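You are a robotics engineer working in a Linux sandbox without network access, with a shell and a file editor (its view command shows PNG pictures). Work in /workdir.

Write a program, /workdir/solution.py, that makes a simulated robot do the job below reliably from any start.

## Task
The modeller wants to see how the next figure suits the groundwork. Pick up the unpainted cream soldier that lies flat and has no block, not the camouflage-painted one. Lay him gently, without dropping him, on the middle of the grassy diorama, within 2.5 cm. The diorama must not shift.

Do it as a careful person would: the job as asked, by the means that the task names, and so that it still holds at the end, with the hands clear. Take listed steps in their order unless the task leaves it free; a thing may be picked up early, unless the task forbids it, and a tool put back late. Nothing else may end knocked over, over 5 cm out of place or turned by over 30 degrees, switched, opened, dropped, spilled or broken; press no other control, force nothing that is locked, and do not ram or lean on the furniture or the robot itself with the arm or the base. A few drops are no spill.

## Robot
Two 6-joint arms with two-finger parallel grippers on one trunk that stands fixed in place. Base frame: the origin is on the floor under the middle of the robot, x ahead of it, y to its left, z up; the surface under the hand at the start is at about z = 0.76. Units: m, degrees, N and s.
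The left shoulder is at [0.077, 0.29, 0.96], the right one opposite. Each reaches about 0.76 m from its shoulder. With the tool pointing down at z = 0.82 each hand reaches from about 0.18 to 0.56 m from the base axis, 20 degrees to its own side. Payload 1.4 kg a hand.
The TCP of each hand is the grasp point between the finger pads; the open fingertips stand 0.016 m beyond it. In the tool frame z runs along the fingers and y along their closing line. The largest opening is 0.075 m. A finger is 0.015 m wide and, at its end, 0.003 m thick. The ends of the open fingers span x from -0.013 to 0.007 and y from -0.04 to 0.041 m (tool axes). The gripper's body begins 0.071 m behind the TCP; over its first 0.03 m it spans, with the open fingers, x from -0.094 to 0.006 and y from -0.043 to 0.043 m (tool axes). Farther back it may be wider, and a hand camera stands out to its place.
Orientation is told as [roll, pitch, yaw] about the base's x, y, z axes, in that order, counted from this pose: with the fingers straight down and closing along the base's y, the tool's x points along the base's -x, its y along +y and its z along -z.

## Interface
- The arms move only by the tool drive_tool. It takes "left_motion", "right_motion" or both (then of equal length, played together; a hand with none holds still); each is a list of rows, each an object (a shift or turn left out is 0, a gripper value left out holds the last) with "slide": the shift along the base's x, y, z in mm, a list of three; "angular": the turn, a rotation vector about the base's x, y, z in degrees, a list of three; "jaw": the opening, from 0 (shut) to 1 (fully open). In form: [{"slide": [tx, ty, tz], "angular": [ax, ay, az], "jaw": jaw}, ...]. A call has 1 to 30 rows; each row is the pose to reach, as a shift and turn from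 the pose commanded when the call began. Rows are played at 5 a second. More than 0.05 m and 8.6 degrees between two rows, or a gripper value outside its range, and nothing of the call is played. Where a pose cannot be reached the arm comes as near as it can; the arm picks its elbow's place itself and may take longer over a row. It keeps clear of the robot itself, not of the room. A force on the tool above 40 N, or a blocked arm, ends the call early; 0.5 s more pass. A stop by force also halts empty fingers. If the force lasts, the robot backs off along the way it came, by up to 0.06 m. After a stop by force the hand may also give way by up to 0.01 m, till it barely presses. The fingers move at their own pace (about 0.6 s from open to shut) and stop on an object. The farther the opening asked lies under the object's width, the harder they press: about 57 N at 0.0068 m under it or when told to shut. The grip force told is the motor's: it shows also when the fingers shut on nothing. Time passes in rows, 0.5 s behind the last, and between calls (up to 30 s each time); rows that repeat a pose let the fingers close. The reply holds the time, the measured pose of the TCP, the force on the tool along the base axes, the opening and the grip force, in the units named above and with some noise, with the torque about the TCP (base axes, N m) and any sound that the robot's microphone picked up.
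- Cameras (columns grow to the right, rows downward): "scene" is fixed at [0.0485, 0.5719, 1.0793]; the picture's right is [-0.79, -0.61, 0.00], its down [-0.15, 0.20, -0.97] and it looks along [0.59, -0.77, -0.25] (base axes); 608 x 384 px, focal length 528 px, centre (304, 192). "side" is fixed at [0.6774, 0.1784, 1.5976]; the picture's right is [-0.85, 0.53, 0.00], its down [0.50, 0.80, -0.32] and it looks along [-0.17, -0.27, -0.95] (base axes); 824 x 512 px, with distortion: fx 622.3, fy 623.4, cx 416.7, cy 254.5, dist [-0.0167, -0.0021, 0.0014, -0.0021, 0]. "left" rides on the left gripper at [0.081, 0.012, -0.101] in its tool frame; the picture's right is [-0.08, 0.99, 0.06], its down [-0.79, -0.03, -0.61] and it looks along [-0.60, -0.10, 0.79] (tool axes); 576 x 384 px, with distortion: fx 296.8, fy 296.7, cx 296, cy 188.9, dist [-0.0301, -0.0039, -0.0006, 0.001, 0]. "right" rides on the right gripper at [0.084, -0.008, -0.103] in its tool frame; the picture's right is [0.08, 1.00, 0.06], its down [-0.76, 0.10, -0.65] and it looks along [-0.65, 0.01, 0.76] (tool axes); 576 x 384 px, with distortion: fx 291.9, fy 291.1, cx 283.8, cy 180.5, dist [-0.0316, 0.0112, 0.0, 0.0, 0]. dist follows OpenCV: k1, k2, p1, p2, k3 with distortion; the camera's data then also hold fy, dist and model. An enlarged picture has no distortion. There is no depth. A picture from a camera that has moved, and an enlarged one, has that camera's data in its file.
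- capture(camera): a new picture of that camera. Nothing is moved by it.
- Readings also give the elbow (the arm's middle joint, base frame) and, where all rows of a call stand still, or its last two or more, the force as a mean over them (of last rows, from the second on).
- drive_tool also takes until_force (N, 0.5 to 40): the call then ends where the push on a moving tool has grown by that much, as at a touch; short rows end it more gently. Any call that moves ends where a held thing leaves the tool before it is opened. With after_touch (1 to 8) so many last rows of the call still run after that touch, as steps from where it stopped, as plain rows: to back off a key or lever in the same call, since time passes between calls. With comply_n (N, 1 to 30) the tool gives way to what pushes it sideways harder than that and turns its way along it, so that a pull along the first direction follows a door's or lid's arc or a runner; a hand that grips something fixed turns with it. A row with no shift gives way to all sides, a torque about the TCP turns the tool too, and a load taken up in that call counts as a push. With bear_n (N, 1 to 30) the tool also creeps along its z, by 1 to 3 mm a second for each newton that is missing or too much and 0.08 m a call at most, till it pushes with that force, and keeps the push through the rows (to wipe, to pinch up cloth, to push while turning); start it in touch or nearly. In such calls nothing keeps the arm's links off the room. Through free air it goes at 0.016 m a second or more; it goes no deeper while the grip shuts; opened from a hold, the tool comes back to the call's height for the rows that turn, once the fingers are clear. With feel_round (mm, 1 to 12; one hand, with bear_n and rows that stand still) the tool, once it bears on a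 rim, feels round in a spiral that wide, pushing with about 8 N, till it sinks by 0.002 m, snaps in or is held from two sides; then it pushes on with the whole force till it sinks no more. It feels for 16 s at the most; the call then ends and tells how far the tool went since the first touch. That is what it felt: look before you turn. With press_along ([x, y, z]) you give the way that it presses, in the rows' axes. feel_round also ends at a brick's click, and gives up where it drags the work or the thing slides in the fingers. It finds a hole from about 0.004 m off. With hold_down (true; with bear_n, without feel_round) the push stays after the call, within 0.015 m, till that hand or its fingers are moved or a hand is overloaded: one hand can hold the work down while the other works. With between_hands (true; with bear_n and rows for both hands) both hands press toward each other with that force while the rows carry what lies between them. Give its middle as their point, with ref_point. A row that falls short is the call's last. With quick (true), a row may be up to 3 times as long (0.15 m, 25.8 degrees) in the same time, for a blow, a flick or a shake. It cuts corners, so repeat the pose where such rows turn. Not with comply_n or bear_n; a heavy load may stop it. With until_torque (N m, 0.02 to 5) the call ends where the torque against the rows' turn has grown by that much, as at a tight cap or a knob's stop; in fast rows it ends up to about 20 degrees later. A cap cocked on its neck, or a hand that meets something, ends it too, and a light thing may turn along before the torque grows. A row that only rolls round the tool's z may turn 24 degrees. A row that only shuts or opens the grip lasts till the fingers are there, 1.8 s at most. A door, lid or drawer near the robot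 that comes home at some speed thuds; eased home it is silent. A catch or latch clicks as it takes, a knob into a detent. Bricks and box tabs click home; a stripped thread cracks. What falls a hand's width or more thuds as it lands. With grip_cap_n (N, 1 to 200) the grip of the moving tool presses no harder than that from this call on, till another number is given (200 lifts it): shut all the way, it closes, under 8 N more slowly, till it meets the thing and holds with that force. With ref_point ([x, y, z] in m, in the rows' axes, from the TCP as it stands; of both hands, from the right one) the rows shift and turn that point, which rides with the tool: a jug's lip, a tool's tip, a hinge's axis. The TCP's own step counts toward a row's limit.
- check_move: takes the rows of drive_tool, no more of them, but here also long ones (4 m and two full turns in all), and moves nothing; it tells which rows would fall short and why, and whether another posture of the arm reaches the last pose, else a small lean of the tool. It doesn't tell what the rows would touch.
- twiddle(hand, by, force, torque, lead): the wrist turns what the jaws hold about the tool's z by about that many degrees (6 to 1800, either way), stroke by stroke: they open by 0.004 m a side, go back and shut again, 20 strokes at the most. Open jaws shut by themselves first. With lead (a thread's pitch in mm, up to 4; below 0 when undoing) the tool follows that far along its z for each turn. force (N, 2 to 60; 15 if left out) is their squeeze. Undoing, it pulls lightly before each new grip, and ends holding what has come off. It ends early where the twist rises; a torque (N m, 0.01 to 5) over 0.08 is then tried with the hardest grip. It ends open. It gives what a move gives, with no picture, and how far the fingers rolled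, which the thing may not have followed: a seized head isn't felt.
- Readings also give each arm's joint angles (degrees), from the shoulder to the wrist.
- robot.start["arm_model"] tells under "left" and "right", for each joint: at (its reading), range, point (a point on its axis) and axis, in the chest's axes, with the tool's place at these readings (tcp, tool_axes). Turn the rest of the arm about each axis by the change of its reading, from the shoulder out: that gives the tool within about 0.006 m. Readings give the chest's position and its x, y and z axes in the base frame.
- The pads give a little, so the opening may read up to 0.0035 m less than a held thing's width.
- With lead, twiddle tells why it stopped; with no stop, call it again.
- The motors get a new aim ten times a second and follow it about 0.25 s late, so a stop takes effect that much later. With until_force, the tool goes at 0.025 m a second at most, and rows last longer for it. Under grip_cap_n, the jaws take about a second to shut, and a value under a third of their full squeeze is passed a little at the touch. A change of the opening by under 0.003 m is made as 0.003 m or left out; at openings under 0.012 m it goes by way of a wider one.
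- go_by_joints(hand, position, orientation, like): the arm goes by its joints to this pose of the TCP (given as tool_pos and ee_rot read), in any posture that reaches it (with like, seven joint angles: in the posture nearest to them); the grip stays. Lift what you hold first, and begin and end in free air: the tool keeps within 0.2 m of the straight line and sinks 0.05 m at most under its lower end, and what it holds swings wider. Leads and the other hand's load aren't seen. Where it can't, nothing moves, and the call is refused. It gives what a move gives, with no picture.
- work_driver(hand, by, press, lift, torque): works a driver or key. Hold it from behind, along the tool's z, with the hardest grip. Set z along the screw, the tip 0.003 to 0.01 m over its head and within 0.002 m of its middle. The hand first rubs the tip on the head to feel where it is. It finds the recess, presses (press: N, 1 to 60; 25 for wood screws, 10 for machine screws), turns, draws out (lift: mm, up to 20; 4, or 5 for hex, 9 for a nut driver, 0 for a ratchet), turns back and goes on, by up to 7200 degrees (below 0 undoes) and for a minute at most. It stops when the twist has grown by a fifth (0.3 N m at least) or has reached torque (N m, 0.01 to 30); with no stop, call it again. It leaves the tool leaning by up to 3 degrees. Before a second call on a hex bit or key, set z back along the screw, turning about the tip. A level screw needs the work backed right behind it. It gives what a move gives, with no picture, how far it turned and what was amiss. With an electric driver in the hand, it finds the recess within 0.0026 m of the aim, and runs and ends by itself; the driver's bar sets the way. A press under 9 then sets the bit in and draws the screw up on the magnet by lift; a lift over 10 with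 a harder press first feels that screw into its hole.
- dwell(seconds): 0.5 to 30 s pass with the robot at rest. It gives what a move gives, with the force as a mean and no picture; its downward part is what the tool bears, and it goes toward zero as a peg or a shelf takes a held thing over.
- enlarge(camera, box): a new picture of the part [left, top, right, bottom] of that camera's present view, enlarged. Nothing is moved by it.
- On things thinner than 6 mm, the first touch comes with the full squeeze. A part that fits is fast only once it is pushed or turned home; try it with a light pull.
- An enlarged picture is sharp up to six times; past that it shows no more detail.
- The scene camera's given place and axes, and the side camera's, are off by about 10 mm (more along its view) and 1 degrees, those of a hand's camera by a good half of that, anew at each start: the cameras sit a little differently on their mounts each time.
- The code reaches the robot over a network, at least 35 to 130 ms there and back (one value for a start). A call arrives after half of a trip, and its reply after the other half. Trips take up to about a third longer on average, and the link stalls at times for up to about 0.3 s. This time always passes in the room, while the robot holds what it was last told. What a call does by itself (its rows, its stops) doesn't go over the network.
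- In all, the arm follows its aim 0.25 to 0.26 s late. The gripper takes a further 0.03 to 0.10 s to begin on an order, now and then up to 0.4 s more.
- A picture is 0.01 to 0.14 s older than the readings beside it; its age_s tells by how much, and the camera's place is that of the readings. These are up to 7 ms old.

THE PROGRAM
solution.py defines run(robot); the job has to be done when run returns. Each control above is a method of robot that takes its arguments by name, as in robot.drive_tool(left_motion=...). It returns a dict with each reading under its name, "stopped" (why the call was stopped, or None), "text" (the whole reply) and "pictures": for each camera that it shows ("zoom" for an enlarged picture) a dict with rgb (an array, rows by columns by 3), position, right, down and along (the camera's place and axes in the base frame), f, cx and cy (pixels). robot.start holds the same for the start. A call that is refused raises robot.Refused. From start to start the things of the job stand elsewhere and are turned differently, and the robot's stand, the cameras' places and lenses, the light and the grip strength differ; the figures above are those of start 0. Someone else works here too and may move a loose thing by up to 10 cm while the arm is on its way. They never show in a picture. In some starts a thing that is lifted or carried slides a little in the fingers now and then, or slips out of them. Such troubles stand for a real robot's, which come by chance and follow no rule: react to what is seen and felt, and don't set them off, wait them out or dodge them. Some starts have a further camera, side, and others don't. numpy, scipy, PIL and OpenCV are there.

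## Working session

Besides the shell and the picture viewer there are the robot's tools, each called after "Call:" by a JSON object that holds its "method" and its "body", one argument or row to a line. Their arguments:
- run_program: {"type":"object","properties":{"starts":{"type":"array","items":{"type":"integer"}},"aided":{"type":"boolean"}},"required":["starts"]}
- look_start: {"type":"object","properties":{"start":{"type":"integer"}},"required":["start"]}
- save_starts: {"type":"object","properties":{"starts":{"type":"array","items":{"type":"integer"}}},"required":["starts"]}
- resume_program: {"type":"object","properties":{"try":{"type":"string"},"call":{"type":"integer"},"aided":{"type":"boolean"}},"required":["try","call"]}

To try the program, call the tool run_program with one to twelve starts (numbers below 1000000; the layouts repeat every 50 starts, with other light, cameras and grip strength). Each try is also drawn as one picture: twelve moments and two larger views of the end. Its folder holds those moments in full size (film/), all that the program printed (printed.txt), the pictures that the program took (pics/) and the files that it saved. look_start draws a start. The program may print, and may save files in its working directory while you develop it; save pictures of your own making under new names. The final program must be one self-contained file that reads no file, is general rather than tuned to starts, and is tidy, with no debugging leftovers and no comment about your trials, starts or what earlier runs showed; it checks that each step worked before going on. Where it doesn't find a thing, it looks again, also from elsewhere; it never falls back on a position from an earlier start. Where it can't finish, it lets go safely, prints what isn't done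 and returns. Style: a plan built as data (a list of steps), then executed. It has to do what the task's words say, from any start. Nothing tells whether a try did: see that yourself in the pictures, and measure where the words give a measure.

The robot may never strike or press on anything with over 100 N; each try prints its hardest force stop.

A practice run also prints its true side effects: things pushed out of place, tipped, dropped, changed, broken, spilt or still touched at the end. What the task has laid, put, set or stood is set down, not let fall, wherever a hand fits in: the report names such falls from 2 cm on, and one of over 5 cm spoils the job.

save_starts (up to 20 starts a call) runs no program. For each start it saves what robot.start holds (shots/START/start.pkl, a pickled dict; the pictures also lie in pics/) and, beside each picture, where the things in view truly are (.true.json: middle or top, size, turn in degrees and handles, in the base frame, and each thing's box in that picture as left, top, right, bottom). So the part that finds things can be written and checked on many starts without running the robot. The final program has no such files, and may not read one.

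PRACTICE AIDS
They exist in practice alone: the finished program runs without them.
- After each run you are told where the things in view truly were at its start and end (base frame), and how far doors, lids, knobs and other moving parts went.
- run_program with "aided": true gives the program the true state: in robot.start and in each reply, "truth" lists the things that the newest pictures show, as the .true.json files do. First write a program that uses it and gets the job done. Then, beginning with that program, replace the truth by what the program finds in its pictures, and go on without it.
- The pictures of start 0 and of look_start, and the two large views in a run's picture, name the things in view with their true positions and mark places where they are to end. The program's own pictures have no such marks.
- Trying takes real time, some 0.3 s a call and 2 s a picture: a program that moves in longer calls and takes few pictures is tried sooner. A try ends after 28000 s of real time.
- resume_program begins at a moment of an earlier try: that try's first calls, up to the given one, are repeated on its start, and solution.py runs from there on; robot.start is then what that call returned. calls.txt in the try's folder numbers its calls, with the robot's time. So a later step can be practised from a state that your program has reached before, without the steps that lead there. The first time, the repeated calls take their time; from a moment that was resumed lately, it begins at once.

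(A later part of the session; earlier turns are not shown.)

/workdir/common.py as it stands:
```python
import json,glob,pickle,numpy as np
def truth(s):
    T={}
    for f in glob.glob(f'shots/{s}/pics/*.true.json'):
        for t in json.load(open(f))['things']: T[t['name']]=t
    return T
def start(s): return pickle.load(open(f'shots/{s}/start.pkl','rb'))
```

```bash
cd /workdir; mkdir -p v; python -c "
from common import *
import cv2
for cam,n in (('side',3),('scene',3)):
  for k in range(2):
    ims=[cv2.resize(start(s)['pictures'][cam]['rgb'],(640,400),interpolation=cv2.INTER_AREA) for s in range(1+k*9,10+k*9)]
    cv2.imwrite(f'v/{cam}{k}.png',np.vstack([np.hstack(ims[i*3:i*3+3]) for i in range(3)])[:,:,::-1])
for s in range(50):
    T=truth(s); d=start(s)
    print(s,{c:(p['rgb'].shape[:2],p['f']) for c,p in d['pictures'].items()}, T.get('camouflaged figurine'))
"
```

```text
0 {'scene': ((384, 608), 527.5), 'right': ((384, 576), 291.9), 'left': ((384, 576), 296.8), 'side': ((512, 824), 622.3)} None
1 {'scene': ((384, 608), 527.5), 'right': ((384, 576), 284.2), 'left': ((384, 576), 323.8), 'side': ((512, 824), 690.6)} {'name': 'camouflaged figurine', 'centre': [0.639, -0.105, 0.791], 'size': [0.024, 0.019, 0.062], 'yaw': -125.0, 'tilt': 0, 'foot_top_z': [0.76, 0.822]}
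2 {'scene': ((384, 608), 527.5), 'right': ((384, 576), 292.7), 'left': ((384, 576), 324.0), 'side': ((512, 824), 677.0)} {'name': 'camouflaged figurine', 'centre': [0.64, -0.022, 0.79], 'size': [0.024, 0.019, 0.062], 'yaw': -123.0, 'tilt': 0, 'foot_top_z': [0.759, 0.821], 'box': [130, 262, 157, 296]}
3 {'scene': ((384, 608), 527.5), 'right': ((384, 576), 292.6), 'left': ((384, 576), 337.1), 'side': ((512, 824), 695.8)} {'name': 'camouflaged figurine', 'centre': [0.625, -0.055, 0.802], 'size': [0.024, 0.019, 0.062], 'yaw': -123.0, 'tilt': 0, 'foot_top_z': [0.771, 0.833]}
4 {'scene': ((384, 608), 527.5), 'right': ((384, 576), 332.3), 'left': ((384, 576), 331.7), 'side': ((512, 824), 683.8)} {'name': 'camouflaged figurine', 'centre': [0.657, -0.104, 0.802], 'size': [0.024, 0.019, 0.062], 'yaw': -125.0, 'tilt': 0, 'foot_top_z': [0.771, 0.833]}
5 {'scene': ((384, 608), 527.5), 'right': ((384, 576), 324.9), 'left': ((384, 576), 292.6), 'side': ((512, 824), 697.5)} {'name': 'camouflaged figurine', 'centre': [0.687, -0.118, 0.803], 'size': [0.024, 0.019, 0.062], 'yaw': -130.0, 'tilt': 0, 'foot_top_z': [0.772, 0.835]}
6 {'scene': ((384, 608), 527.5), 'right': ((384, 576), 331.6), 'left': ((384, 576), 310.8), 'side': ((512, 824), 603.7)} {'name': 'camouflaged figurine', 'centre': [0.602, -0.199, 0.791], 'size': [0.024, 0.019, 0.062], 'yaw': -131.0, 'tilt': 0, 'foot_top_z': [0.76, 0.822]}
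7 {'scene': ((384, 608), 527.5), 'right': ((384, 576), 351.4), 'left': ((384, 576), 311.2), 'side': ((512, 824), 659.7)} {'name': 'camouflaged figurine', 'centre': [0.63, -0.16, 0.799], 'size': [0.024, 0.019, 0.062], 'yaw': -134.0, 'tilt': 0, 'foot_top_z': [0.768, 0.83], 'box': [95, 296, 125, 335]}
8 {'scene': ((384, 608), 527.5), 'right': ((384, 576), 287.1), 'left': ((384, 576), 289.9), 'side': ((512, 824), 690.6)} None
9 {'scene': ((384, 608), 527.5), 'right': ((384, 576), 326.7), 'left': ((384, 576), 313.1), 'side': ((512, 824), 596.5)} {'name': 'camouflaged figurine', 'centre': [0.651, -0.114, 0.791], 'size': [0.024, 0.019, 0.062], 'yaw': -129.0, 'tilt': 0, 'foot_top_z': [0.76, 0.822]}
10 {'scene': ((384, 608), 527.5), 'right': ((384, 576), 314.5), 'left': ((384, 576), 326.7), 'side': ((512, 824), 683.8)} {'name': 'camouflaged figurine', 'centre': [0.6, -0.155, 0.792], 'size': [0.024, 0.019, 0.062], 'yaw': -133.0, 'tilt': 0, 'foot_top_z': [0.761, 0.823], 'box': [29, 250, 74, 298]}
11 {'scene': ((384, 608), 527.5), 'right': ((384, 576), 295.7), 'left': ((384, 576), 315.0), 'side': ((512, 824), 704.5)} None
12 {'scene': ((384, 608), 527.5), 'right': ((384, 576), 280.2), 'left': ((384, 576), 339.4), 'side': ((512, 824), 557.0)} None
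13 {'scene': ((384, 608), 509.3), 'right': ((384, 576), 309.5), 'left': ((384, 576), 279.0), 'side': ((512, 824), 560.3)} None
14 {'scene': ((384, 608), 527.5), 'right': ((384, 576), 343.3), 'left': ((384, 576), 348.3), 'side': ((512, 824), 697.5)} None
15 {'scene': ((384, 608), 527.5), 'right': ((384, 576), 324.1), 'left': ((384, 576), 275.0), 'side': ((512, 824), 690.6)} {'name': 'camouflaged figurine', 'centre': [0.692, -0.137, 0.796], 'size': [0.024, 0.019, 0.062], 'yaw': -127.0, 'tilt': 0, 'foot_top_z': [0.765, 0.827]}
16 {'scene': ((384, 608), 527.5), 'right': ((384, 576), 299.4), 'left': ((384, 576), 310.1), 'side': ((512, 824), 636.3)} None
17 {'scene': ((384, 608), 527.5), 'right': ((384, 576), 327.2), 'left': ((384, 576), 310.3), 'side': ((512, 824), 690.6)} {'name': 'camouflaged figurine', 'centre': [0.653, -0.124, 0.799], 'size': [0.024, 0.019, 0.062], 'yaw': -130.0, 'tilt': 0, 'foot_top_z': [0.768, 0.83]}
18 {'scene': ((384, 608), 527.5), 'right': ((384, 576), 339.4), 'left': ((384, 576), 290.2), 'side': ((512, 824), 697.5)} {'name': 'camouflaged figurine', 'centre': [0.639, -0.183, 0.801], 'size': [0.024, 0.019, 0.062], 'yaw': -134.0, 'tilt': 0, 'foot_top_z': [0.77, 0.832]}
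19 {'scene': ((384, 608), 527.5), 'right': ((384, 576), 297.6), 'left': ((384, 576), 302.3), 'side': ((512, 824), 670.3)} {'name': 'camouflaged figurine', 'centre': [0.674, -0.096, 0.798], 'size': [0.024, 0.019, 0.062], 'yaw': -126.0, 'tilt': 0, 'foot_top_z': [0.767, 0.829]}
20 {'scene': ((384, 608), 527.5), 'right': ((384, 576), 279.4), 'left': ((384, 576), 285.3), 'side': ((512, 824), 677.0)} {'name': 'camouflaged figurine', 'centre': [0.587, -0.195, 0.79], 'size': [0.024, 0.019, 0.062], 'yaw': -136.0, 'tilt': 0, 'foot_top_z': [0.759, 0.821]}
21 {'scene': ((384, 608), 527.5), 'right': ((384, 576), 346.1), 'left': ((384, 576), 288.4), 'side': ((512, 824), 718.7)} {'name': 'camouflaged figurine', 'centre': [0.643, -0.154, 0.804], 'size': [0.024, 0.019, 0.062], 'yaw': -133.0, 'tilt': 0, 'foot_top_z': [0.773, 0.836]}
22 {'scene': ((384, 608), 527.5), 'right': ((384, 576), 341.4), 'left': ((384, 576), 357.7), 'side': ((512, 824), 677.0)} None
23 {'scene': ((384, 608), 527.5), 'right': ((384, 576), 328.2), 'left': ((384, 576), 356.5), 'side': ((512, 824), 704.5)} {'name': 'camouflaged figurine', 'centre': [0.664, -0.127, 0.8], 'size': [0.024, 0.019, 0.062], 'yaw': -126.0, 'tilt': 0, 'foot_top_z': [0.769, 0.831]}
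24 {'scene': ((384, 608), 527.5), 'right': ((384, 576), 343.1), 'left': ((384, 576), 334.6), 'side': ((512, 824), 662.6)} {'name': 'camouflaged figurine', 'centre': [0.658, -0.14, 0.789], 'size': [0.024, 0.019, 0.062], 'yaw': -131.0, 'tilt': 0, 'foot_top_z': [0.758, 0.82]}
25 {'scene': ((384, 608), 527.5), 'right': ((384, 576), 287.8), 'left': ((384, 576), 339.7), 'side': ((512, 824), 690.6)} None
26 {'scene': ((384, 608), 527.5), 'right': ((384, 576), 268.7), 'left': ((384, 576), 294.6), 'side': ((512, 824), 697.5)} None
27 {'scene': ((384, 608), 527.5), 'right': ((384, 576), 311.2), 'left': ((384, 576), 310.7), 'side': ((512, 824), 622.8)} {'name': 'camouflaged figurine', 'centre': [0.597, -0.194, 0.791], 'size': [0.024, 0.019, 0.062], 'yaw': -136.0, 'tilt': 0, 'foot_top_z': [0.76, 0.822], 'box': [66, 250, 103, 292]}
28 {'scene': ((384, 608), 498.9), 'right': ((384, 576), 299.5), 'left': ((384, 576), 325.7), 'side': ((512, 824), 677.0)} None
29 {'scene': ((384, 608), 527.5), 'right': ((384, 576), 341.6), 'left': ((384, 576), 284.4), 'side': ((512, 824), 667.7)} {'name': 'camouflaged figurine', 'centre': [0.62, -0.162, 0.797], 'size': [0.024, 0.019, 0.062], 'yaw': -130.0, 'tilt': 0, 'foot_top_z': [0.766, 0.828], 'box': [116, 212, 141, 242]}
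30 {'scene': ((384, 608), 527.5), 'right': ((384, 576), 294.1), 'left': ((384, 576), 341.3), 'side': ((512, 824), 690.6)} {'name': 'camouflaged figurine', 'centre': [0.63, -0.051, 0.788], 'size': [0.024, 0.019, 0.062], 'yaw': -124.0, 'tilt': 0, 'foot_top_z': [0.757, 0.82]}
31 {'scene': ((384, 608), 527.5), 'right': ((384, 576), 295.5), 'left': ((384, 576), 317.2), 'side': ((512, 824), 670.3)} None
32 {'scene': ((384, 608), 527.5), 'right': ((384, 576), 297.3), 'left': ((384, 576), 287.3), 'side': ((512, 824), 683.8)} {'name': 'camouflaged figurine', 'centre': [0.671, -0.057, 0.8], 'size': [0.024, 0.019, 0.062], 'yaw': -126.0, 'tilt': 0, 'foot_top_z': [0.769, 0.831]}
33 {'scene': ((384, 608), 522.2), 'right': ((384, 576), 316.5), 'left': ((384, 576), 332.0), 'side': ((512, 824), 697.5)} None
34 {'scene': ((384, 608), 527.5), 'right': ((384, 576), 321.3), 'left': ((384, 576), 310.4), 'side': ((512, 824), 697.5)} {'name': 'camouflaged figurine', 'centre': [0.664, -0.074, 0.803], 'size': [0.024, 0.019, 0.062], 'yaw': -125.0, 'tilt': 0, 'foot_top_z': [0.772, 0.834]}
35 {'scene': ((384, 608), 502.6), 'right': ((384, 576), 284.3), 'left': ((384, 576), 319.2), 'side': ((512, 824), 672.9)} None
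36 {'scene': ((384, 608), 527.5), 'right': ((384, 576), 276.1), 'left': ((384, 576), 312.9), 'side': ((512, 824), 677.0)} {'name': 'camouflaged figurine', 'centre': [0.628, -0.054, 0.79], 'size': [0.024, 0.019, 0.062], 'yaw': -123.0, 'tilt': 0, 'foot_top_z': [0.759, 0.822]}
37 {'scene': ((384, 608), 527.5), 'right': ((384, 576), 320.3), 'left': ((384, 576), 304.6), 'side': ((512, 824), 683.8)} None
38 {'scene': ((384, 608), 527.5), 'right': ((384, 576), 298.6), 'left': ((384, 576), 289.9), 'side': ((512, 824), 690.6)} None
39 {'scene': ((384, 608), 527.5), 'right': ((384, 576), 286.6), 'left': ((384, 576), 284.4), 'side': ((512, 824), 690.6)} None
40 {'scene': ((384, 608), 527.5), 'right': ((384, 576), 326.0), 'left': ((384, 576), 331.5), 'side': ((512, 824), 611.0)} None
41 {'scene': ((384, 608), 527.5), 'right': ((384, 576), 309.5), 'left': ((384, 576), 331.7), 'side': ((512, 824), 683.8)} {'name': 'camouflaged figurine', 'centre': [0.614, -0.118, 0.791], 'size': [0.024, 0.019, 0.062], 'yaw': -128.0, 'tilt': 0, 'foot_top_z': [0.76, 0.822]}
42 {'scene': ((384, 608), 527.5), 'right': ((384, 576), 331.3), 'left': ((384, 576), 325.0), 'side': ((512, 824), 682.6)} None
43 {'scene': ((384, 608), 527.5), 'right': ((384, 576), 291.6), 'left': ((384, 576), 318.4), 'side': ((512, 824), 683.8)} {'name': 'camouflaged figurine', 'centre': [0.618, -0.153, 0.792], 'size': [0.024, 0.019, 0.062], 'yaw': -127.0, 'tilt': 0, 'foot_top_z': [0.761, 0.823]}
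44 {'scene': ((384, 608), 527.5), 'right': ((384, 576), 284.8), 'left': ((384, 576), 289.3), 'side': ((512, 824), 646.0)} {'name': 'camouflaged figurine', 'centre': [0.68, -0.156, 0.802], 'size': [0.024, 0.019, 0.062], 'yaw': -127.0, 'tilt': 0, 'foot_top_z': [0.771, 0.833]}
45 {'scene': ((384, 608), 527.5), 'right': ((384, 576), 278.2), 'left': ((384, 576), 301.5), 'side': ((512, 824), 704.5)} {'name': 'camouflaged figurine', 'centre': [0.619, -0.12, 0.787], 'size': [0.024, 0.019, 0.062], 'yaw': -126.0, 'tilt': 0, 'foot_top_z': [0.756, 0.818]}
46 {'scene': ((384, 608), 527.5), 'right': ((384, 576), 269.7), 'left': ((384, 576), 293.5), 'side': ((512, 824), 704.5)} {'name': 'camouflaged figurine', 'centre': [0.608, -0.146, 0.8], 'size': [0.024, 0.019, 0.062], 'yaw': -130.0, 'tilt': 0, 'foot_top_z': [0.769, 0.831]}
47 {'scene': ((384, 608), 527.5), 'right': ((384, 576), 347.3), 'left': ((384, 576), 344.2), 'side': ((512, 824), 653.2)} {'name': 'camouflaged figurine', 'centre': [0.664, -0.159, 0.79], 'size': [0.024, 0.019, 0.062], 'yaw': -129.0, 'tilt': 0, 'foot_top_z': [0.759, 0.821]}
48 {'scene': ((384, 608), 527.5), 'right': ((384, 576), 283.4), 'left': ((384, 576), 318.6), 'side': ((512, 824), 670.3)} None
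49 {'scene': ((384, 608), 527.5), 'right': ((384, 576), 297.2), 'left': ((384, 576), 302.4), 'side': ((512, 824), 704.5)} {'name': 'camouflaged figurine', 'centre': [0.669, -0.091, 0.8], 'size': [0.024, 0.019, 0.062], 'yaw': -128.0, 'tilt': 0, 'foot_top_z': [0.769, 0.831], 'box': [206, 279, 212, 290]}
```

View /workdir/v/side0.png

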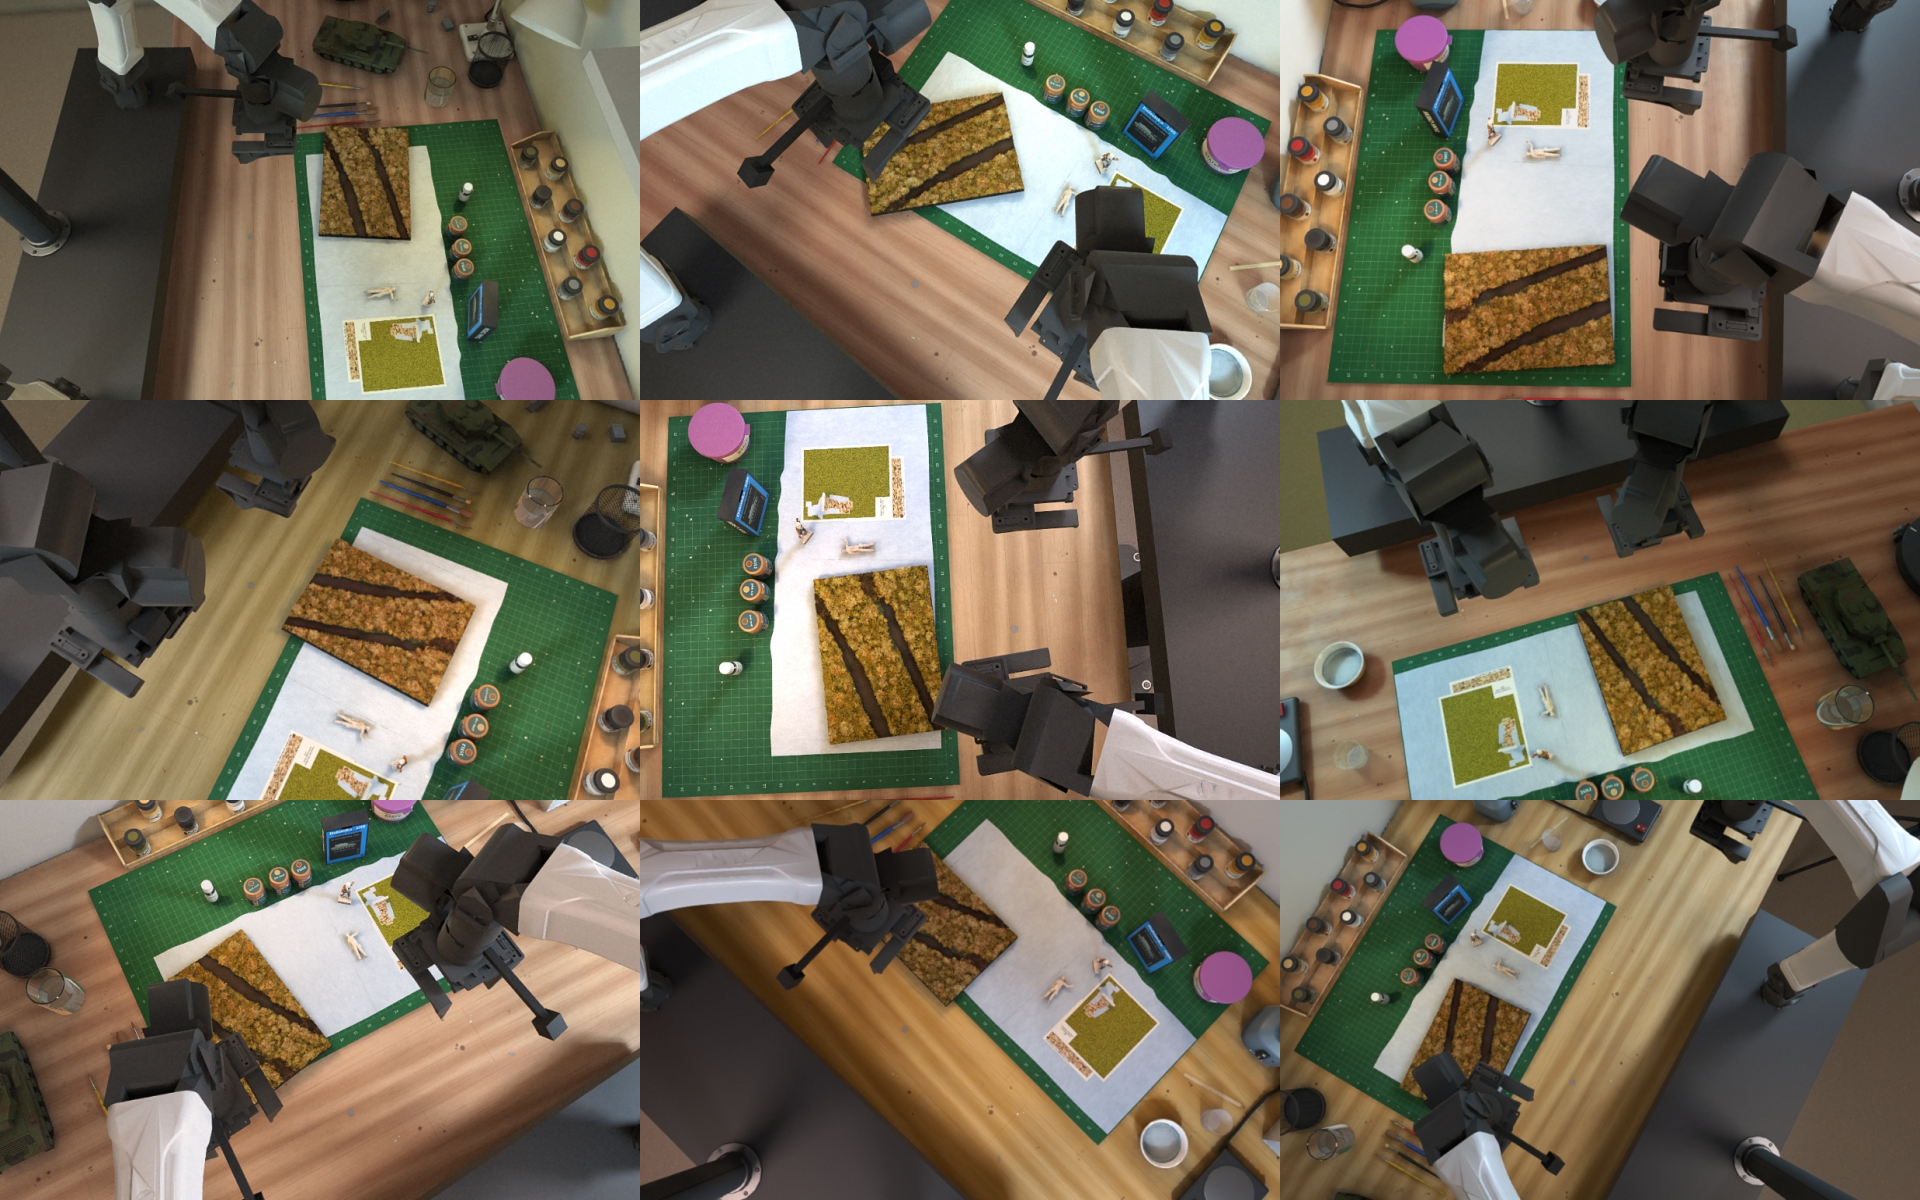

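View /workdir/v/scene0.png

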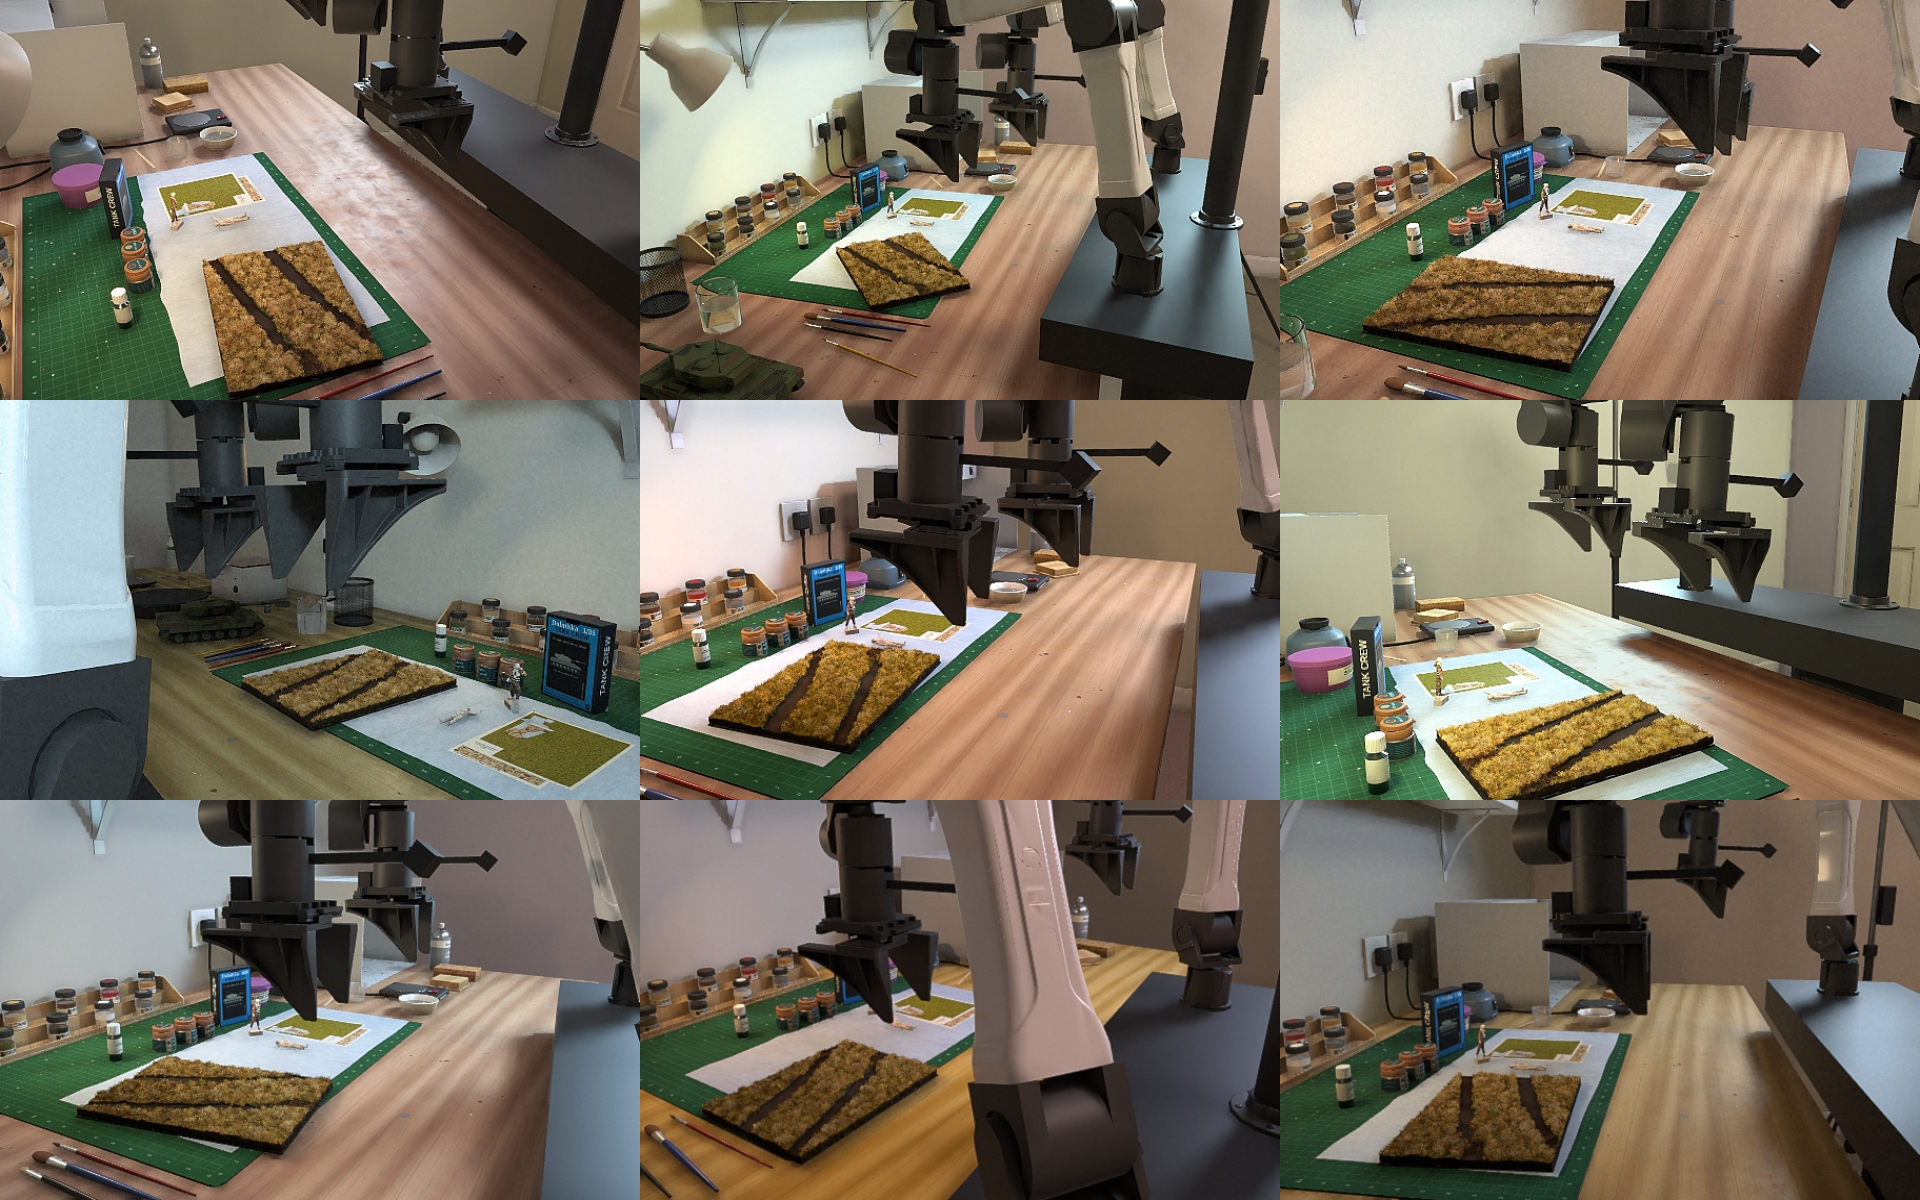

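```bash
cd /workdir; cat > kin.py <<'E'
import numpy as np
from scipy.spatial.transform import Rotation as Rot
from scipy.optimize import least_squares
R0=np.diag([-1.,1,-1])
def toolR(yaw,lean): return Rot.from_euler('ZY',[yaw,-lean],degrees=True).as_matrix()@R0
class Arm:
    def __init__(s,st,hand):
        m=st['arm_model'][hand]; k=[0,1,3,4,5,6]
        s.at=np.array(m['at'])[k]; s.rng=np.array(m['range'])[k]; s.pt=np.array(m['point'])[k]+st['chest position']; s.ax=np.array(m['axis'])[k]
        s.tcp=np.array(m['tcp'])+st['chest position']; s.R=np.array(m['tool_axes']).T
    def fk(s,q):
        p=s.tcp.copy();R=s.R.copy()
        Rs=Rot.from_rotvec(s.ax*np.radians(q-s.at)[:,None]).as_matrix()
        for i in range(5,-1,-1):
            p=Rs[i]@(p-s.pt[i])+s.pt[i];R=Rs[i]@R
        return p,R
    def ik(s,p,R,margin=3,elbow=15):
        lo=s.rng[:,0]+margin;hi=s.rng[:,1]-margin;lo[2]=elbow
        def f(q):
            a,B=s.fk(q);return np.r_[a-p,0.3*Rot.from_matrix(B@R.T).as_rotvec()]
        r=least_squares(f,np.clip(s.at,lo+.1,hi-.1),bounds=(lo,hi))
        return r.x,np.linalg.norm(r.fun)
E
python -c "
from common import *; from kin import *
for s in range(50):
    T=truth(s); d=start(s)
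    f=T['unpainted figurine'];g=T['grassy diorama']
    out=[]
    for h in('right','left'):
        A=Arm(d,h)
        def minlean(p,yaws):
            for l in range(0,70,3):
                for y in yaws:
                    if A.ik(p,toolR(y,l))[1]<5e-4: return l
            return 99
        p=np.array(f['centre'])+[0,0,.01]; q=np.array(g['centre'])+[0,0,.022]
        rad=np.degrees(np.arctan2(*(q-A.pt[0])[1::-1]))
        out.append((h,round(np.hypot(*(p-A.pt[0])[:2]),3),minlean(p,[f['yaw']+90]),round(np.hypot(*(q-A.pt[0])[:2]),3),minlean(q,[rad])))
    print(s,*[' '.join(map(str,o))+' |' for o in out],min(max(o[2],o[4]) for o in out), d['right_tool_pos'],d['left_tool_pos'])
"; python -c "
from common import *
import cv2
a=start(5)['pictures']['scene']['rgb'][0:230,170:520]
b=start(3)['pictures']['scene']['rgb'][0:230,240:590]
cv2.imwrite('v/grip.png',cv2.resize(np.hstack([a,b]),None,fx=2.5,fy=2.5,interpolation=cv2.INTER_CUBIC)[:,:,::-1])
"
```

```text
0 right 0.636 39 0.691 51 | left 0.708 66 0.588 24 | 51 [0.3056, -0.1324, 0.9601] [0.3086, 0.1303, 0.9603]
1 right 0.535 12 0.656 42 | left 0.629 45 0.498 3 | 42 [0.2721, -0.4498, 1.0078] [0.3106, 0.1237, 0.9611]
2 right 0.572 21 0.67 45 | left 0.582 27 0.443 0 | 27 [0.3164, -0.1017, 0.9669] [0.3507, 0.229, 0.9841]
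3 right 0.543 15 0.697 54 | left 0.588 30 0.473 0 | 30 [0.3197, -0.0915, 0.9416] [0.2716, 0.1933, 1.0264]
4 right 0.552 18 0.607 30 | left 0.642 48 0.519 9 | 30 [0.2958, -0.1535, 0.9969] [0.3157, 0.1044, 0.9714]
5 right 0.579 24 0.64 39 | left 0.671 57 0.563 21 | 39 [0.3157, -0.1056, 0.9437] [0.3639, 0.1587, 0.9435]
6 right 0.474 0 0.551 15 | left 0.659 60 0.539 15 | 15 [0.3409, -0.1972, 0.9644] [0.3288, 0.0511, 0.9316]
7 right 0.514 6 0.623 33 | left 0.651 51 0.519 9 | 33 [0.3573, -0.1676, 0.939] [0.3613, 0.1618, 0.9398]
8 right 0.479 0 0.545 15 | left 0.675 66 0.475 0 | 15 [0.2417, -0.4865, 0.9999] [0.3241, 0.0742, 0.9338]
9 right 0.546 15 0.633 36 | left 0.64 45 0.531 12 | 36 [0.2632, -0.4591, 0.9983] [0.3711, 0.1317, 0.9316]
10 right 0.487 0 0.587 24 | left 0.625 42 0.526 9 | 24 [0.3537, -0.1754, 0.9315] [0.3604, 0.1592, 0.9318]
11 right 0.534 12 0.613 30 | left 0.693 99 0.556 18 | 30 [0.3084, -0.5481, 0.9398] [0.309, 0.1296, 0.9625]
12 right 0.51 6 0.629 36 | left 0.645 48 0.526 9 | 36 [0.2587, -0.4674, 0.9646] [0.3674, 0.1471, 0.9259]
13 right 0.572 21 0.701 54 | left 0.663 51 0.581 24 | 51 [0.2681, -0.4569, 0.9677] [0.3046, 0.1366, 0.959]
14 right 0.554 18 0.611 30 | left 0.603 33 0.526 12 | 30 [0.2672, -0.454, 0.978] [0.2971, 0.151, 1.0132]
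15 right 0.575 21 0.646 39 | left 0.688 69 0.58 24 | 39 [0.3391, -0.2015, 0.96] [0.3708, 0.1403, 0.9373]
16 right 0.561 18 0.664 45 | left 0.662 57 0.548 15 | 45 [0.2656, -0.459, 0.9922] [0.2889, 0.1654, 0.9833]
17 right 0.545 15 0.642 39 | left 0.648 48 0.545 15 | 39 [0.3664, -0.1442, 0.9387] [0.3021, 0.1443, 1.0062]
18 right 0.516 9 0.59 27 | left 0.672 57 0.56 18 | 27 [0.3326, -0.2124, 0.9869] [0.3108, 0.1157, 0.9668]
19 right 0.571 21 0.645 39 | left 0.649 51 0.537 12 | 39 [0.2981, -0.1509, 0.9929] [0.3402, 0.2012, 0.9381]
20 right 0.464 0 0.53 12 | left 0.643 48 0.505 6 | 12 [0.3348, -0.2079, 0.9797] [0.3262, 0.0663, 0.9303]
21 right 0.528 12 0.605 30 | left 0.657 54 0.557 18 | 30 [0.2834, -0.1763, 1.0074] [0.2644, 0.0742, 1.0129]
22 right 0.479 0 0.559 18 | left 0.654 57 0.521 9 | 18 [0.2983, -0.5556, 0.941] [0.3161, 0.1025, 0.9403]
23 right 0.551 18 0.627 36 | left 0.661 57 0.531 12 | 36 [0.2594, -0.4634, 1.0136] [0.3191, 0.0969, 0.9409]
24 right 0.545 15 0.606 30 | left 0.661 54 0.553 18 | 30 [0.3954, -0.1931, 0.9286] [0.3097, 0.127, 0.976]
25 right 0.576 24 0.698 54 | left 0.616 39 0.486 0 | 39 [0.2577, -0.0846, 1.0085] [0.3119, 0.2393, 0.9653]
26 right 0.551 15 0.646 39 | left 0.603 36 0.474 0 | 36 [0.254, -0.0978, 1.0067] [0.3274, 0.2217, 0.9527]
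27 right 0.475 0 0.563 18 | left 0.65 51 0.527 12 | 18 [0.3461, -0.1886, 0.9306] [0.3156, 0.1127, 0.9679]
28 right 0.515 6 0.569 21 | left 0.655 57 0.514 9 | 21 [0.3073, -0.5422, 0.959] [0.3152, 0.1049, 0.973]
29 right 0.501 3 0.608 30 | left 0.647 54 0.5 6 | 30 [0.298, -0.149, 1.0212] [0.2998, 0.1469, 1.022]
30 right 0.55 15 0.652 39 | left 0.59 30 0.48 0 | 30 [0.2808, -0.4366, 0.9898] [0.3042, 0.1381, 0.9933]
31 right 0.537 12 0.593 27 | left 0.636 45 0.462 0 | 27 [0.2664, -0.459, 0.9546] [0.4088, 0.2256, 0.9252]
32 right 0.585 24 0.673 45 | left 0.625 39 0.484 0 | 39 [0.325, -0.0713, 0.9401] [0.3349, 0.2107, 0.9901]
33 right 0.576 21 0.663 42 | left 0.704 99 0.552 18 | 42 [0.2978, -0.1471, 1.0128] [0.362, 0.1599, 0.9381]
34 right 0.57 21 0.65 39 | left 0.63 45 0.517 9 | 39 [0.3614, -0.1589, 0.9432] [0.3395, 0.2024, 0.9429]
35 right 0.521 9 0.599 27 | left 0.624 42 0.471 0 | 27 [0.3299, -0.5184, 0.9502] [0.3074, 0.1289, 0.9903]
36 right 0.545 15 0.591 27 | left 0.591 30 0.456 0 | 27 [0.2745, -0.4452, 1.0137] [0.2985, 0.1475, 0.965]
37 right 0.601 30 0.726 63 | left 0.602 33 0.454 0 | 33 [0.3779, -0.4558, 0.9228] [0.3226, 0.2914, 1.0117]
38 right 0.544 15 0.63 36 | left 0.593 33 0.467 0 | 33 [0.3486, -0.4959, 0.945] [0.3023, 0.1341, 1.0065]
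39 right 0.501 3 0.552 18 | left 0.628 42 0.482 0 | 18 [0.2535, -0.4731, 0.9882] [0.3555, 0.1689, 0.9435]
40 right 0.519 9 0.646 39 | left 0.665 54 0.521 9 | 39 [0.3279, -0.5315, 0.9392] [0.3128, 0.1104, 0.9926]
41 right 0.509 6 0.582 24 | left 0.615 39 0.502 6 | 24 [0.3499, -0.1805, 0.9634] [0.3134, 0.1169, 0.9939]
42 right 0.571 21 0.662 42 | left 0.694 99 0.543 15 | 42 [0.3292, -0.5288, 0.9222] [0.3058, 0.1359, 0.9657]
43 right 0.5 3 0.574 21 | left 0.642 51 0.511 6 | 21 [0.3395, -0.2003, 0.9316] [0.26, 0.081, 0.9962]
44 right 0.558 18 0.633 36 | left 0.691 99 0.542 15 | 36 [0.2954, -0.1555, 0.9766] [0.3198, 0.1009, 0.9689]
45 right 0.511 6 0.57 21 | left 0.622 42 0.461 0 | 21 [0.3832, -0.1781, 0.9265] [0.258, 0.0921, 0.9981]
46 right 0.495 3 0.651 42 | left 0.628 45 0.52 9 | 42 [0.3478, -0.1867, 0.9397] [0.3004, 0.1463, 0.9772]
47 right 0.543 15 0.625 33 | left 0.678 63 0.551 15 | 33 [0.2865, -0.1706, 1.0238] [0.3194, 0.0941, 0.9305]
48 right 0.55 15 0.633 36 | left 0.626 42 0.482 0 | 36 [0.3408, -0.506, 0.9258] [0.296, 0.1543, 1.011]
49 right 0.57 21 0.612 30 | left 0.642 45 0.495 3 | 30 [0.3116, -0.1157, 0.9852] [0.3107, 0.1193, 0.9854]
```

View /workdir/v/grip.png

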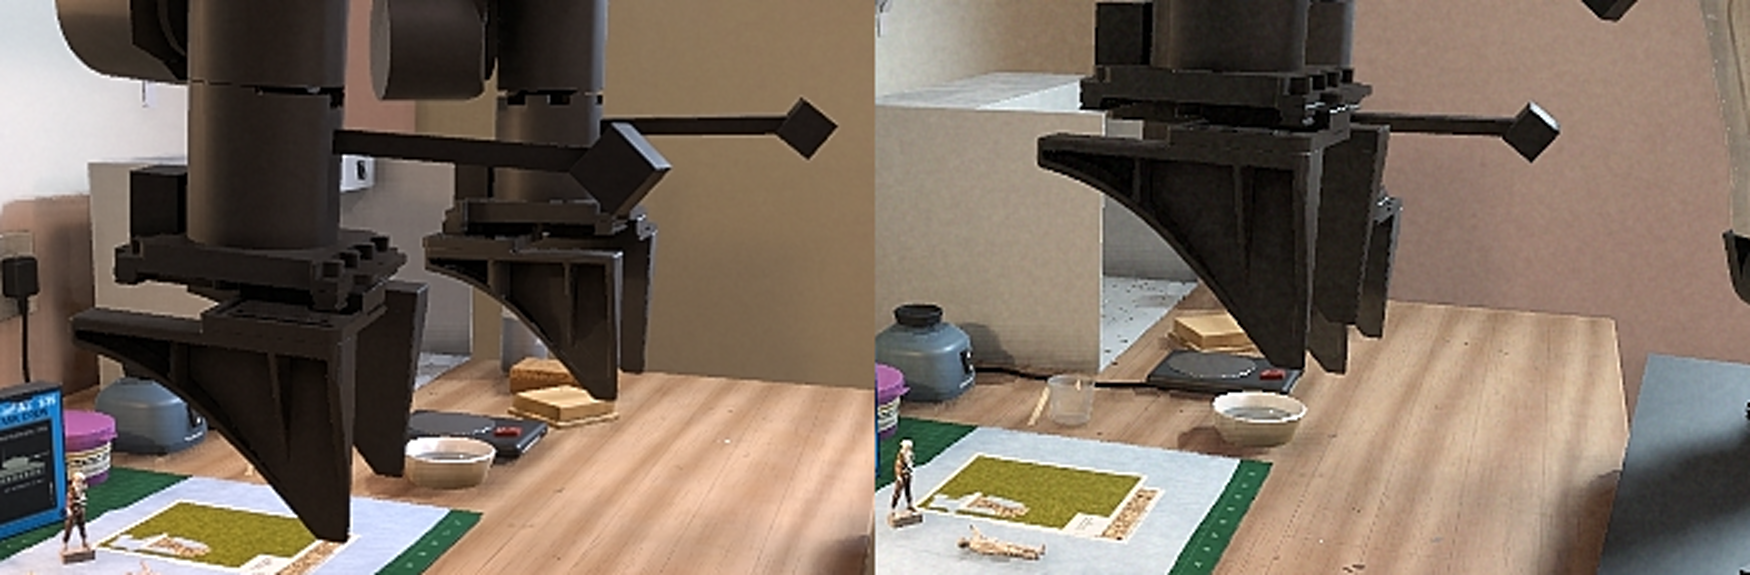

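```bash
cd /workdir; cat > exp_base.py <<'E'
import numpy as np, pickle, time
from scipy.spatial.transform import Rotation as Rot
R0=np.diag([-1.,1,-1])
def toolR(yaw,lean): return Rot.from_euler('ZY',[yaw,-lean],degrees=True).as_matrix()@R0
class B:
    def __init__(s,robot):
        s.r=robot; s.last=robot.start; s.log=[('start',robot.start)]
        s.cmd={h:s.pose(h) for h in('left','right')}
    def pose(s,h):
        return np.array(s.last[h+'_tool_pos']),Rot.from_euler('xyz',s.last[h+'_ee_rot'],degrees=True).as_matrix()@R0
    def move(s,h,p,R,jaw=None,step=.03,hold=1,**kw):
        p0,Ra=s.cmd[h]; d=np.array(p)-p0; w=Rot.from_matrix(R@Ra.T).as_rotvec(degrees=True)
        n=int(max(1,np.ceil(np.linalg.norm(d)/step),np.ceil(np.linalg.norm(w)/6)))
        rows=[dict(slide=list(d*1000*min(i,n)/n),angular=list(w*min(i,n)/n)) for i in range(1,n+1+hold)]
        if jaw is not None:
            for r in rows: r['jaw']=jaw
        s.last=s.r.drive_tool(**{h+'_motion':rows},**kw); s.cmd[h]=(np.array(p,float),R)
        L=s.last
        print(h,'t',L['time'],'cmd',np.round(p,4),'got',L[h+'_tool_pos'],L[h+'_ee_rot'],'F',L[h+'_wrist_force'],'M',L[h+'_moment'],'open',L[h+'_opening'],L[h+'_finger_force'],L['stopped'],list(L['pictures']))
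        return L
    def cap(s,c,tag=''):
        r=s.r.capture(camera=c); s.log.append((tag or c,r)); return r
    def zoom(s,c,box,tag=''):
        r=s.r.enlarge(camera=c,box=[int(b) for b in box]); s.log.append((tag or c+'_zoom',r)); return r
    def save(s): pickle.dump(s.log,open('log.pkl','wb'))
def proj(c,p):
    d=np.array(p)-c['position']; return np.array([c['cx']+c['f']*(d@c['right'])/(d@c['along']),c['cy']+c['f']*(d@c['down'])/(d@c['along'])])
E
cat exp_base.py > solution.py; cat >> solution.py <<'E'
def run(robot):
    b=B(robot); tr=robot.start['truth']
    print(type(tr), str(tr)[:300])
    T={t['name']:t for t in (tr['things'] if isinstance(tr,dict) else tr)}
    f=np.array(T['unpainted figurine']['centre'])
    for c in('scene','side'):
        if c in robot.start['pictures']:
            u=proj(robot.start['pictures'][c],f); r=b.zoom(c,[u[0]-70,u[1]-45,u[0]+70,u[1]+45]); print({k:(v if k!='rgb' else v.shape) for k,v in r['pictures']['zoom'].items()})
    print(r['text'])
    L=b.move('right',[.36,-.15,1.08],toolR(20,10)); print(L['text'])
    r=b.cap('right'); print(r['text'])
    r=b.zoom('right',[0,0,576,384]); print({k:(v if k!='rgb' else v.shape) for k,v in r['pictures']['zoom'].items()})
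    r=b.zoom('right',[100,0,476,200]); print({k:(v if k!='rgb' else v.shape) for k,v in r['pictures']['zoom'].items()})
    b.move('left',[.36,.2,1.08],toolR(-20,10))
    b.cap('left')
    b.move('left',[.3,.3,1.05],toolR(0,10))
    for dz in (.15,.08,.04):
        b.move('right',f+[-.01,0,dz],toolR(0,35))
        b.zoom('right',[0,0,576,384])
    b.zoom('right',[150,60,450,260])
    b.move('right',f+[-.01,0,dz],toolR(0,35),jaw=.5,hold=4)
    b.zoom('right',[150,60,450,260])
    b.move('right',f+[-.01,0,dz],toolR(0,35),jaw=.0,hold=4)
    b.zoom('right',[150,60,450,260])
    for c in('scene','side'):
        if c in robot.start['pictures']:
            u=proj(robot.start['pictures'][c],f); r=b.zoom(c,[u[0]-70,u[1]-45,u[0]+70,u[1]+45])
    b.save()
E
```

```text
(no output)
```

Call:
{"method": "run_program", "body": {
  "starts": [1],
  "aided": true
}}

```text
start 1: the program ran to its end; ended at 15 s after 22 calls; force stops 0; side effects: none; picture: runs/004_start1/film.png
truly, at the start (base frame, m): unpainted figurine middle [0.553, -0.091, 0.764], turned -83.0 degrees; grassy diorama middle [0.535, 0.152, 0.768], turned 86.0 degrees; water warmer switch middle [0.48, -0.51, 0.778], turned to -7.0 degrees (shut -7.0, open 7.0); red round paint brush middle [0.484, 0.298, 0.759], turned 5.0 degrees; decal water dish middle [0.506, -0.41, 0.77], turned -128.0 degrees; blue mop dusting brush middle [0.482, 0.323, 0.761], turned 5.0 degrees; black flat pigment brush middle [0.48, 0.348, 0.76], turned 4.0 degrees; blue paper towel middle [0.557, -0.047, 0.76], its own corners [[0.411, 0.218, 0.76], [0.455, -0.332, 0.76], [0.685, -0.314, 0.76], [0.67, 0.239, 0.76]], 100% lying open; water warmer middle [0.53, -0.531, 0.766], turned -85.0 degrees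; yellow liner brush middle [0.46, 0.408, 0.759], turned -10.0 degrees; mixing cup middle [0.595, -0.384, 0.775], turned -97.0 degrees; green craft mat middle [0.632, -0.014, 0.758], turned -85.0 degrees; dark earth jar lid middle [0.705, 0.037, 0.796], turned -78.0 degrees; camouflaged figurine middle [0.639, -0.105, 0.791], turned -125.0 degrees; sand decal sheet middle [0.55, -0.185, 0.76], its own corners [[0.479, -0.136, 0.76], [0.487, -0.242, 0.76], [0.624, -0.231, 0.76], [0.616, -0.14, 0.76]], 100% lying open; right turret hatch middle [0.526, 0.492, 0.825], turned to -0.0 degrees (shut 0.0, open 110.0)
truly, at the end (base frame, m): unpainted figurine middle [0.553, -0.091, 0.764], turned -83.0 degrees; grassy diorama middle [0.535, 0.152, 0.768], turned 86.0 degrees; sand decal sheet middle [0.55, -0.185, 0.76], its own corners [[0.479, -0.136, 0.76], [0.487, -0.242, 0.76], [0.624, -0.231, 0.76], [0.616, -0.14, 0.76]], 100% lying open; green decal sheet middle [0.578, -0.195, 0.761], its own corners [[0.499, -0.137, 0.762], [0.509, -0.263, 0.761], [0.658, -0.251, 0.761], [0.648, -0.125, 0.761]], 100% lying open; camouflaged figurine middle [0.639, -0.105, 0.791], turned -125.0 degrees; blue paper towel middle [0.557, -0.047, 0.76], its own corners [[0.411, 0.218, 0.76], [0.455, -0.332, 0.76], [0.685, -0.314, 0.76], [0.67, 0.239, 0.76]], 100% lying open; grey plastic offcut middle [0.65, -0.127, 0.76], turned -117.0 degrees; green craft mat middle [0.632, -0.014, 0.758], turned -85.0 degrees; tank crew box middle [0.721, -0.138, 0.812], turned -100.0 degrees; tank crew box lid middle [0.719, -0.137, 0.865], turned to -0.0 degrees (shut 0.0, open 170.0); rust jar lid middle [0.705, -0.05, 0.796], turned -83.0 degrees; rust pigment jar middle [0.707, -0.05, 0.776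], turned -83.0 degrees; mixing cup middle [0.595, -0.384, 0.775], turned -97.0 degrees; decal water dish middle [0.506, -0.41, 0.77], turned -128.0 degrees; dry mud jar lid middle [0.706, -0.01, 0.796], turned -88.0 degrees; dry mud pigment jar middle [0.708, -0.01, 0.776], turned -88.0 degrees
truly, parts that move: water warmer switch turns from -7 (shut) to 7 (open) degrees: -7 at the start, -7 to -7 on the way, -7 at the end; right turret hatch turns from 0 (shut) to 110 (open) degrees: -0 at the start, -0 to -0 on the way, -0 at the end; tank crew box lid turns from 0 (shut) to 170 (open) degrees: -0 at the start, -0 to -0 on the way, -0 at the end; tank turret turns from 0 (shut) to 90 (open) degrees: -0 at the start, -0 to -0 on the way, -0 at the end; left turret hatch turns from 0 (shut) to 110 (open) degrees: -0 at the start, -0 to -0 on the way, -0 at the end
04, -0.08, 0.04] open 0.0749 0.1 None []
time: 2.5
left_tool_pos: [0.3107, 0.1237, 0.9611]
left_ee_rot: [0.1, -0.4, -0.2]
left_wrist_force: [1.1, -0.7, 0.6]
left_moment: [0.02, -0.02, 0.02]
left_opening: 0.0749
left_finger_force: 0.1
left_joint angles: [31.1, 15.4, 0.0, 91.3, 73.0, 90.3, 30.9]
left_elbow: [0.1368, 0.2531, 1.2151]
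right_tool_pos: [0.3406, -0.2214, 1.0606]
right_ee_rot: [0.4, -8.7, 15.0]
right_wrist_force: [-0.6, -1.3, -0.8]
right_moment: [0.04, -0.08, 0.04]
right_opening: 0.0749
right_finger_force: 0.1
right_joint angles: [15.3, 8.8, 0.0, 75.6, 86.9, 89.6, 0.4]
right_elbow: [0.1181, -0.2841, 1.2211]
right hand out of reach, approached as far as the arm can: row 9 (row 9: joint 4 at its end (1 is at the shoulder); short by 0.02 m and 1.0 degrees)
right joints allow a turn about the tool's z of: [120.0, -120.0]
chest position: [0.0, -0.0, 0.9599]
chest axes: [[1.0, 0.0, 0.0], [0.0, 1.0, 0.0], [0.0, 0.0, 1.0]]
taken
{'position': array([ 0.2489, -0.2567,  1.1457]), 'right': array([-0.2977,  0.9546,  0.0128]), 'down': array([0.6646, 0.1976, 0.7205]), 'along': array([ 0.6853,  0.223 , -0.6933]), 'f': 281.1, 'cx': 299.7, 'cy': 197.0, 'age_s': 0.056, 'rgb': (384, 576, 3)}
{'position': array([ 0.2489, -0.2567,  1.1457]), 'right': array([-0.2977,  0.9546,  0.0128]), 'down': array([0.6647, 0.1976, 0.7205]), 'along': array([ 0.6853,  0.223 , -0.6933]), 'f': 432.7, 'cx': 305.6, 'cy': 307.7, 'age_s': 0.049, 'rgb': (384, 576, 3)}
left t 4.2 cmd [0.36 0.2  1.08] got [0.3544, 0.1891, 1.0583] [0.1, -8.7, -17.4] F [3.6, -2.1, 1.6] M [0.03, 0.05, 0.04] open 0.0749 0.1 None []
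left t 6.1 cmd [0.3  0.3  1.05] got [0.2946, 0.2906, 1.0321] [0.1, -8.8, 2.8] F [2.5, 0.0, 2.6] M [0.08, 0.06, 0.02] open 0.0749 0.2 None []
right t 8.7 cmd [ 0.543 -0.091  0.914] got [0.5203, -0.167, 0.8999] [2.9, -33.0, -5.7] F [-2.2, -1.1, 0.7] M [-0.03, 0.08, 0.03] open 0.0749 0.1 None []
right t 10.1 cmd [ 0.543 -0.091  0.844] got [0.5249, -0.1653, 0.832] [3.1, -33.3, -5.9] F [0.3, 0.0, 2.1] M [0.01, 0.05, 0.02] open 0.0749 0.1 None []
right t 11.3 cmd [ 0.543 -0.091  0.804] got [0.5249, -0.1648, 0.7901] [3.0, -33.2, -5.8] F [0.7, 0.3, 2.2] M [-0.04, 0.07, 0.01] open 0.0749 0.0 None []
right t 13.2 cmd [ 0.543 -0.091  0.804] got [0.5249, -0.1651, 0.79] [3.0, -33.2, -5.8] F [-1.6, -1.3, 1.5] M [0.01, -0.01, 0.02] open 0.0381 0.0 None []
right t 15.0 cmd [ 0.543 -0.091  0.804] got [0.5249, -0.1651, 0.79] [3.0, -33.2, -5.8] F [-2.2, -1.6, 1.4] M [0.01, 0.0, -0.01] open 0.0 40.1 None []
```

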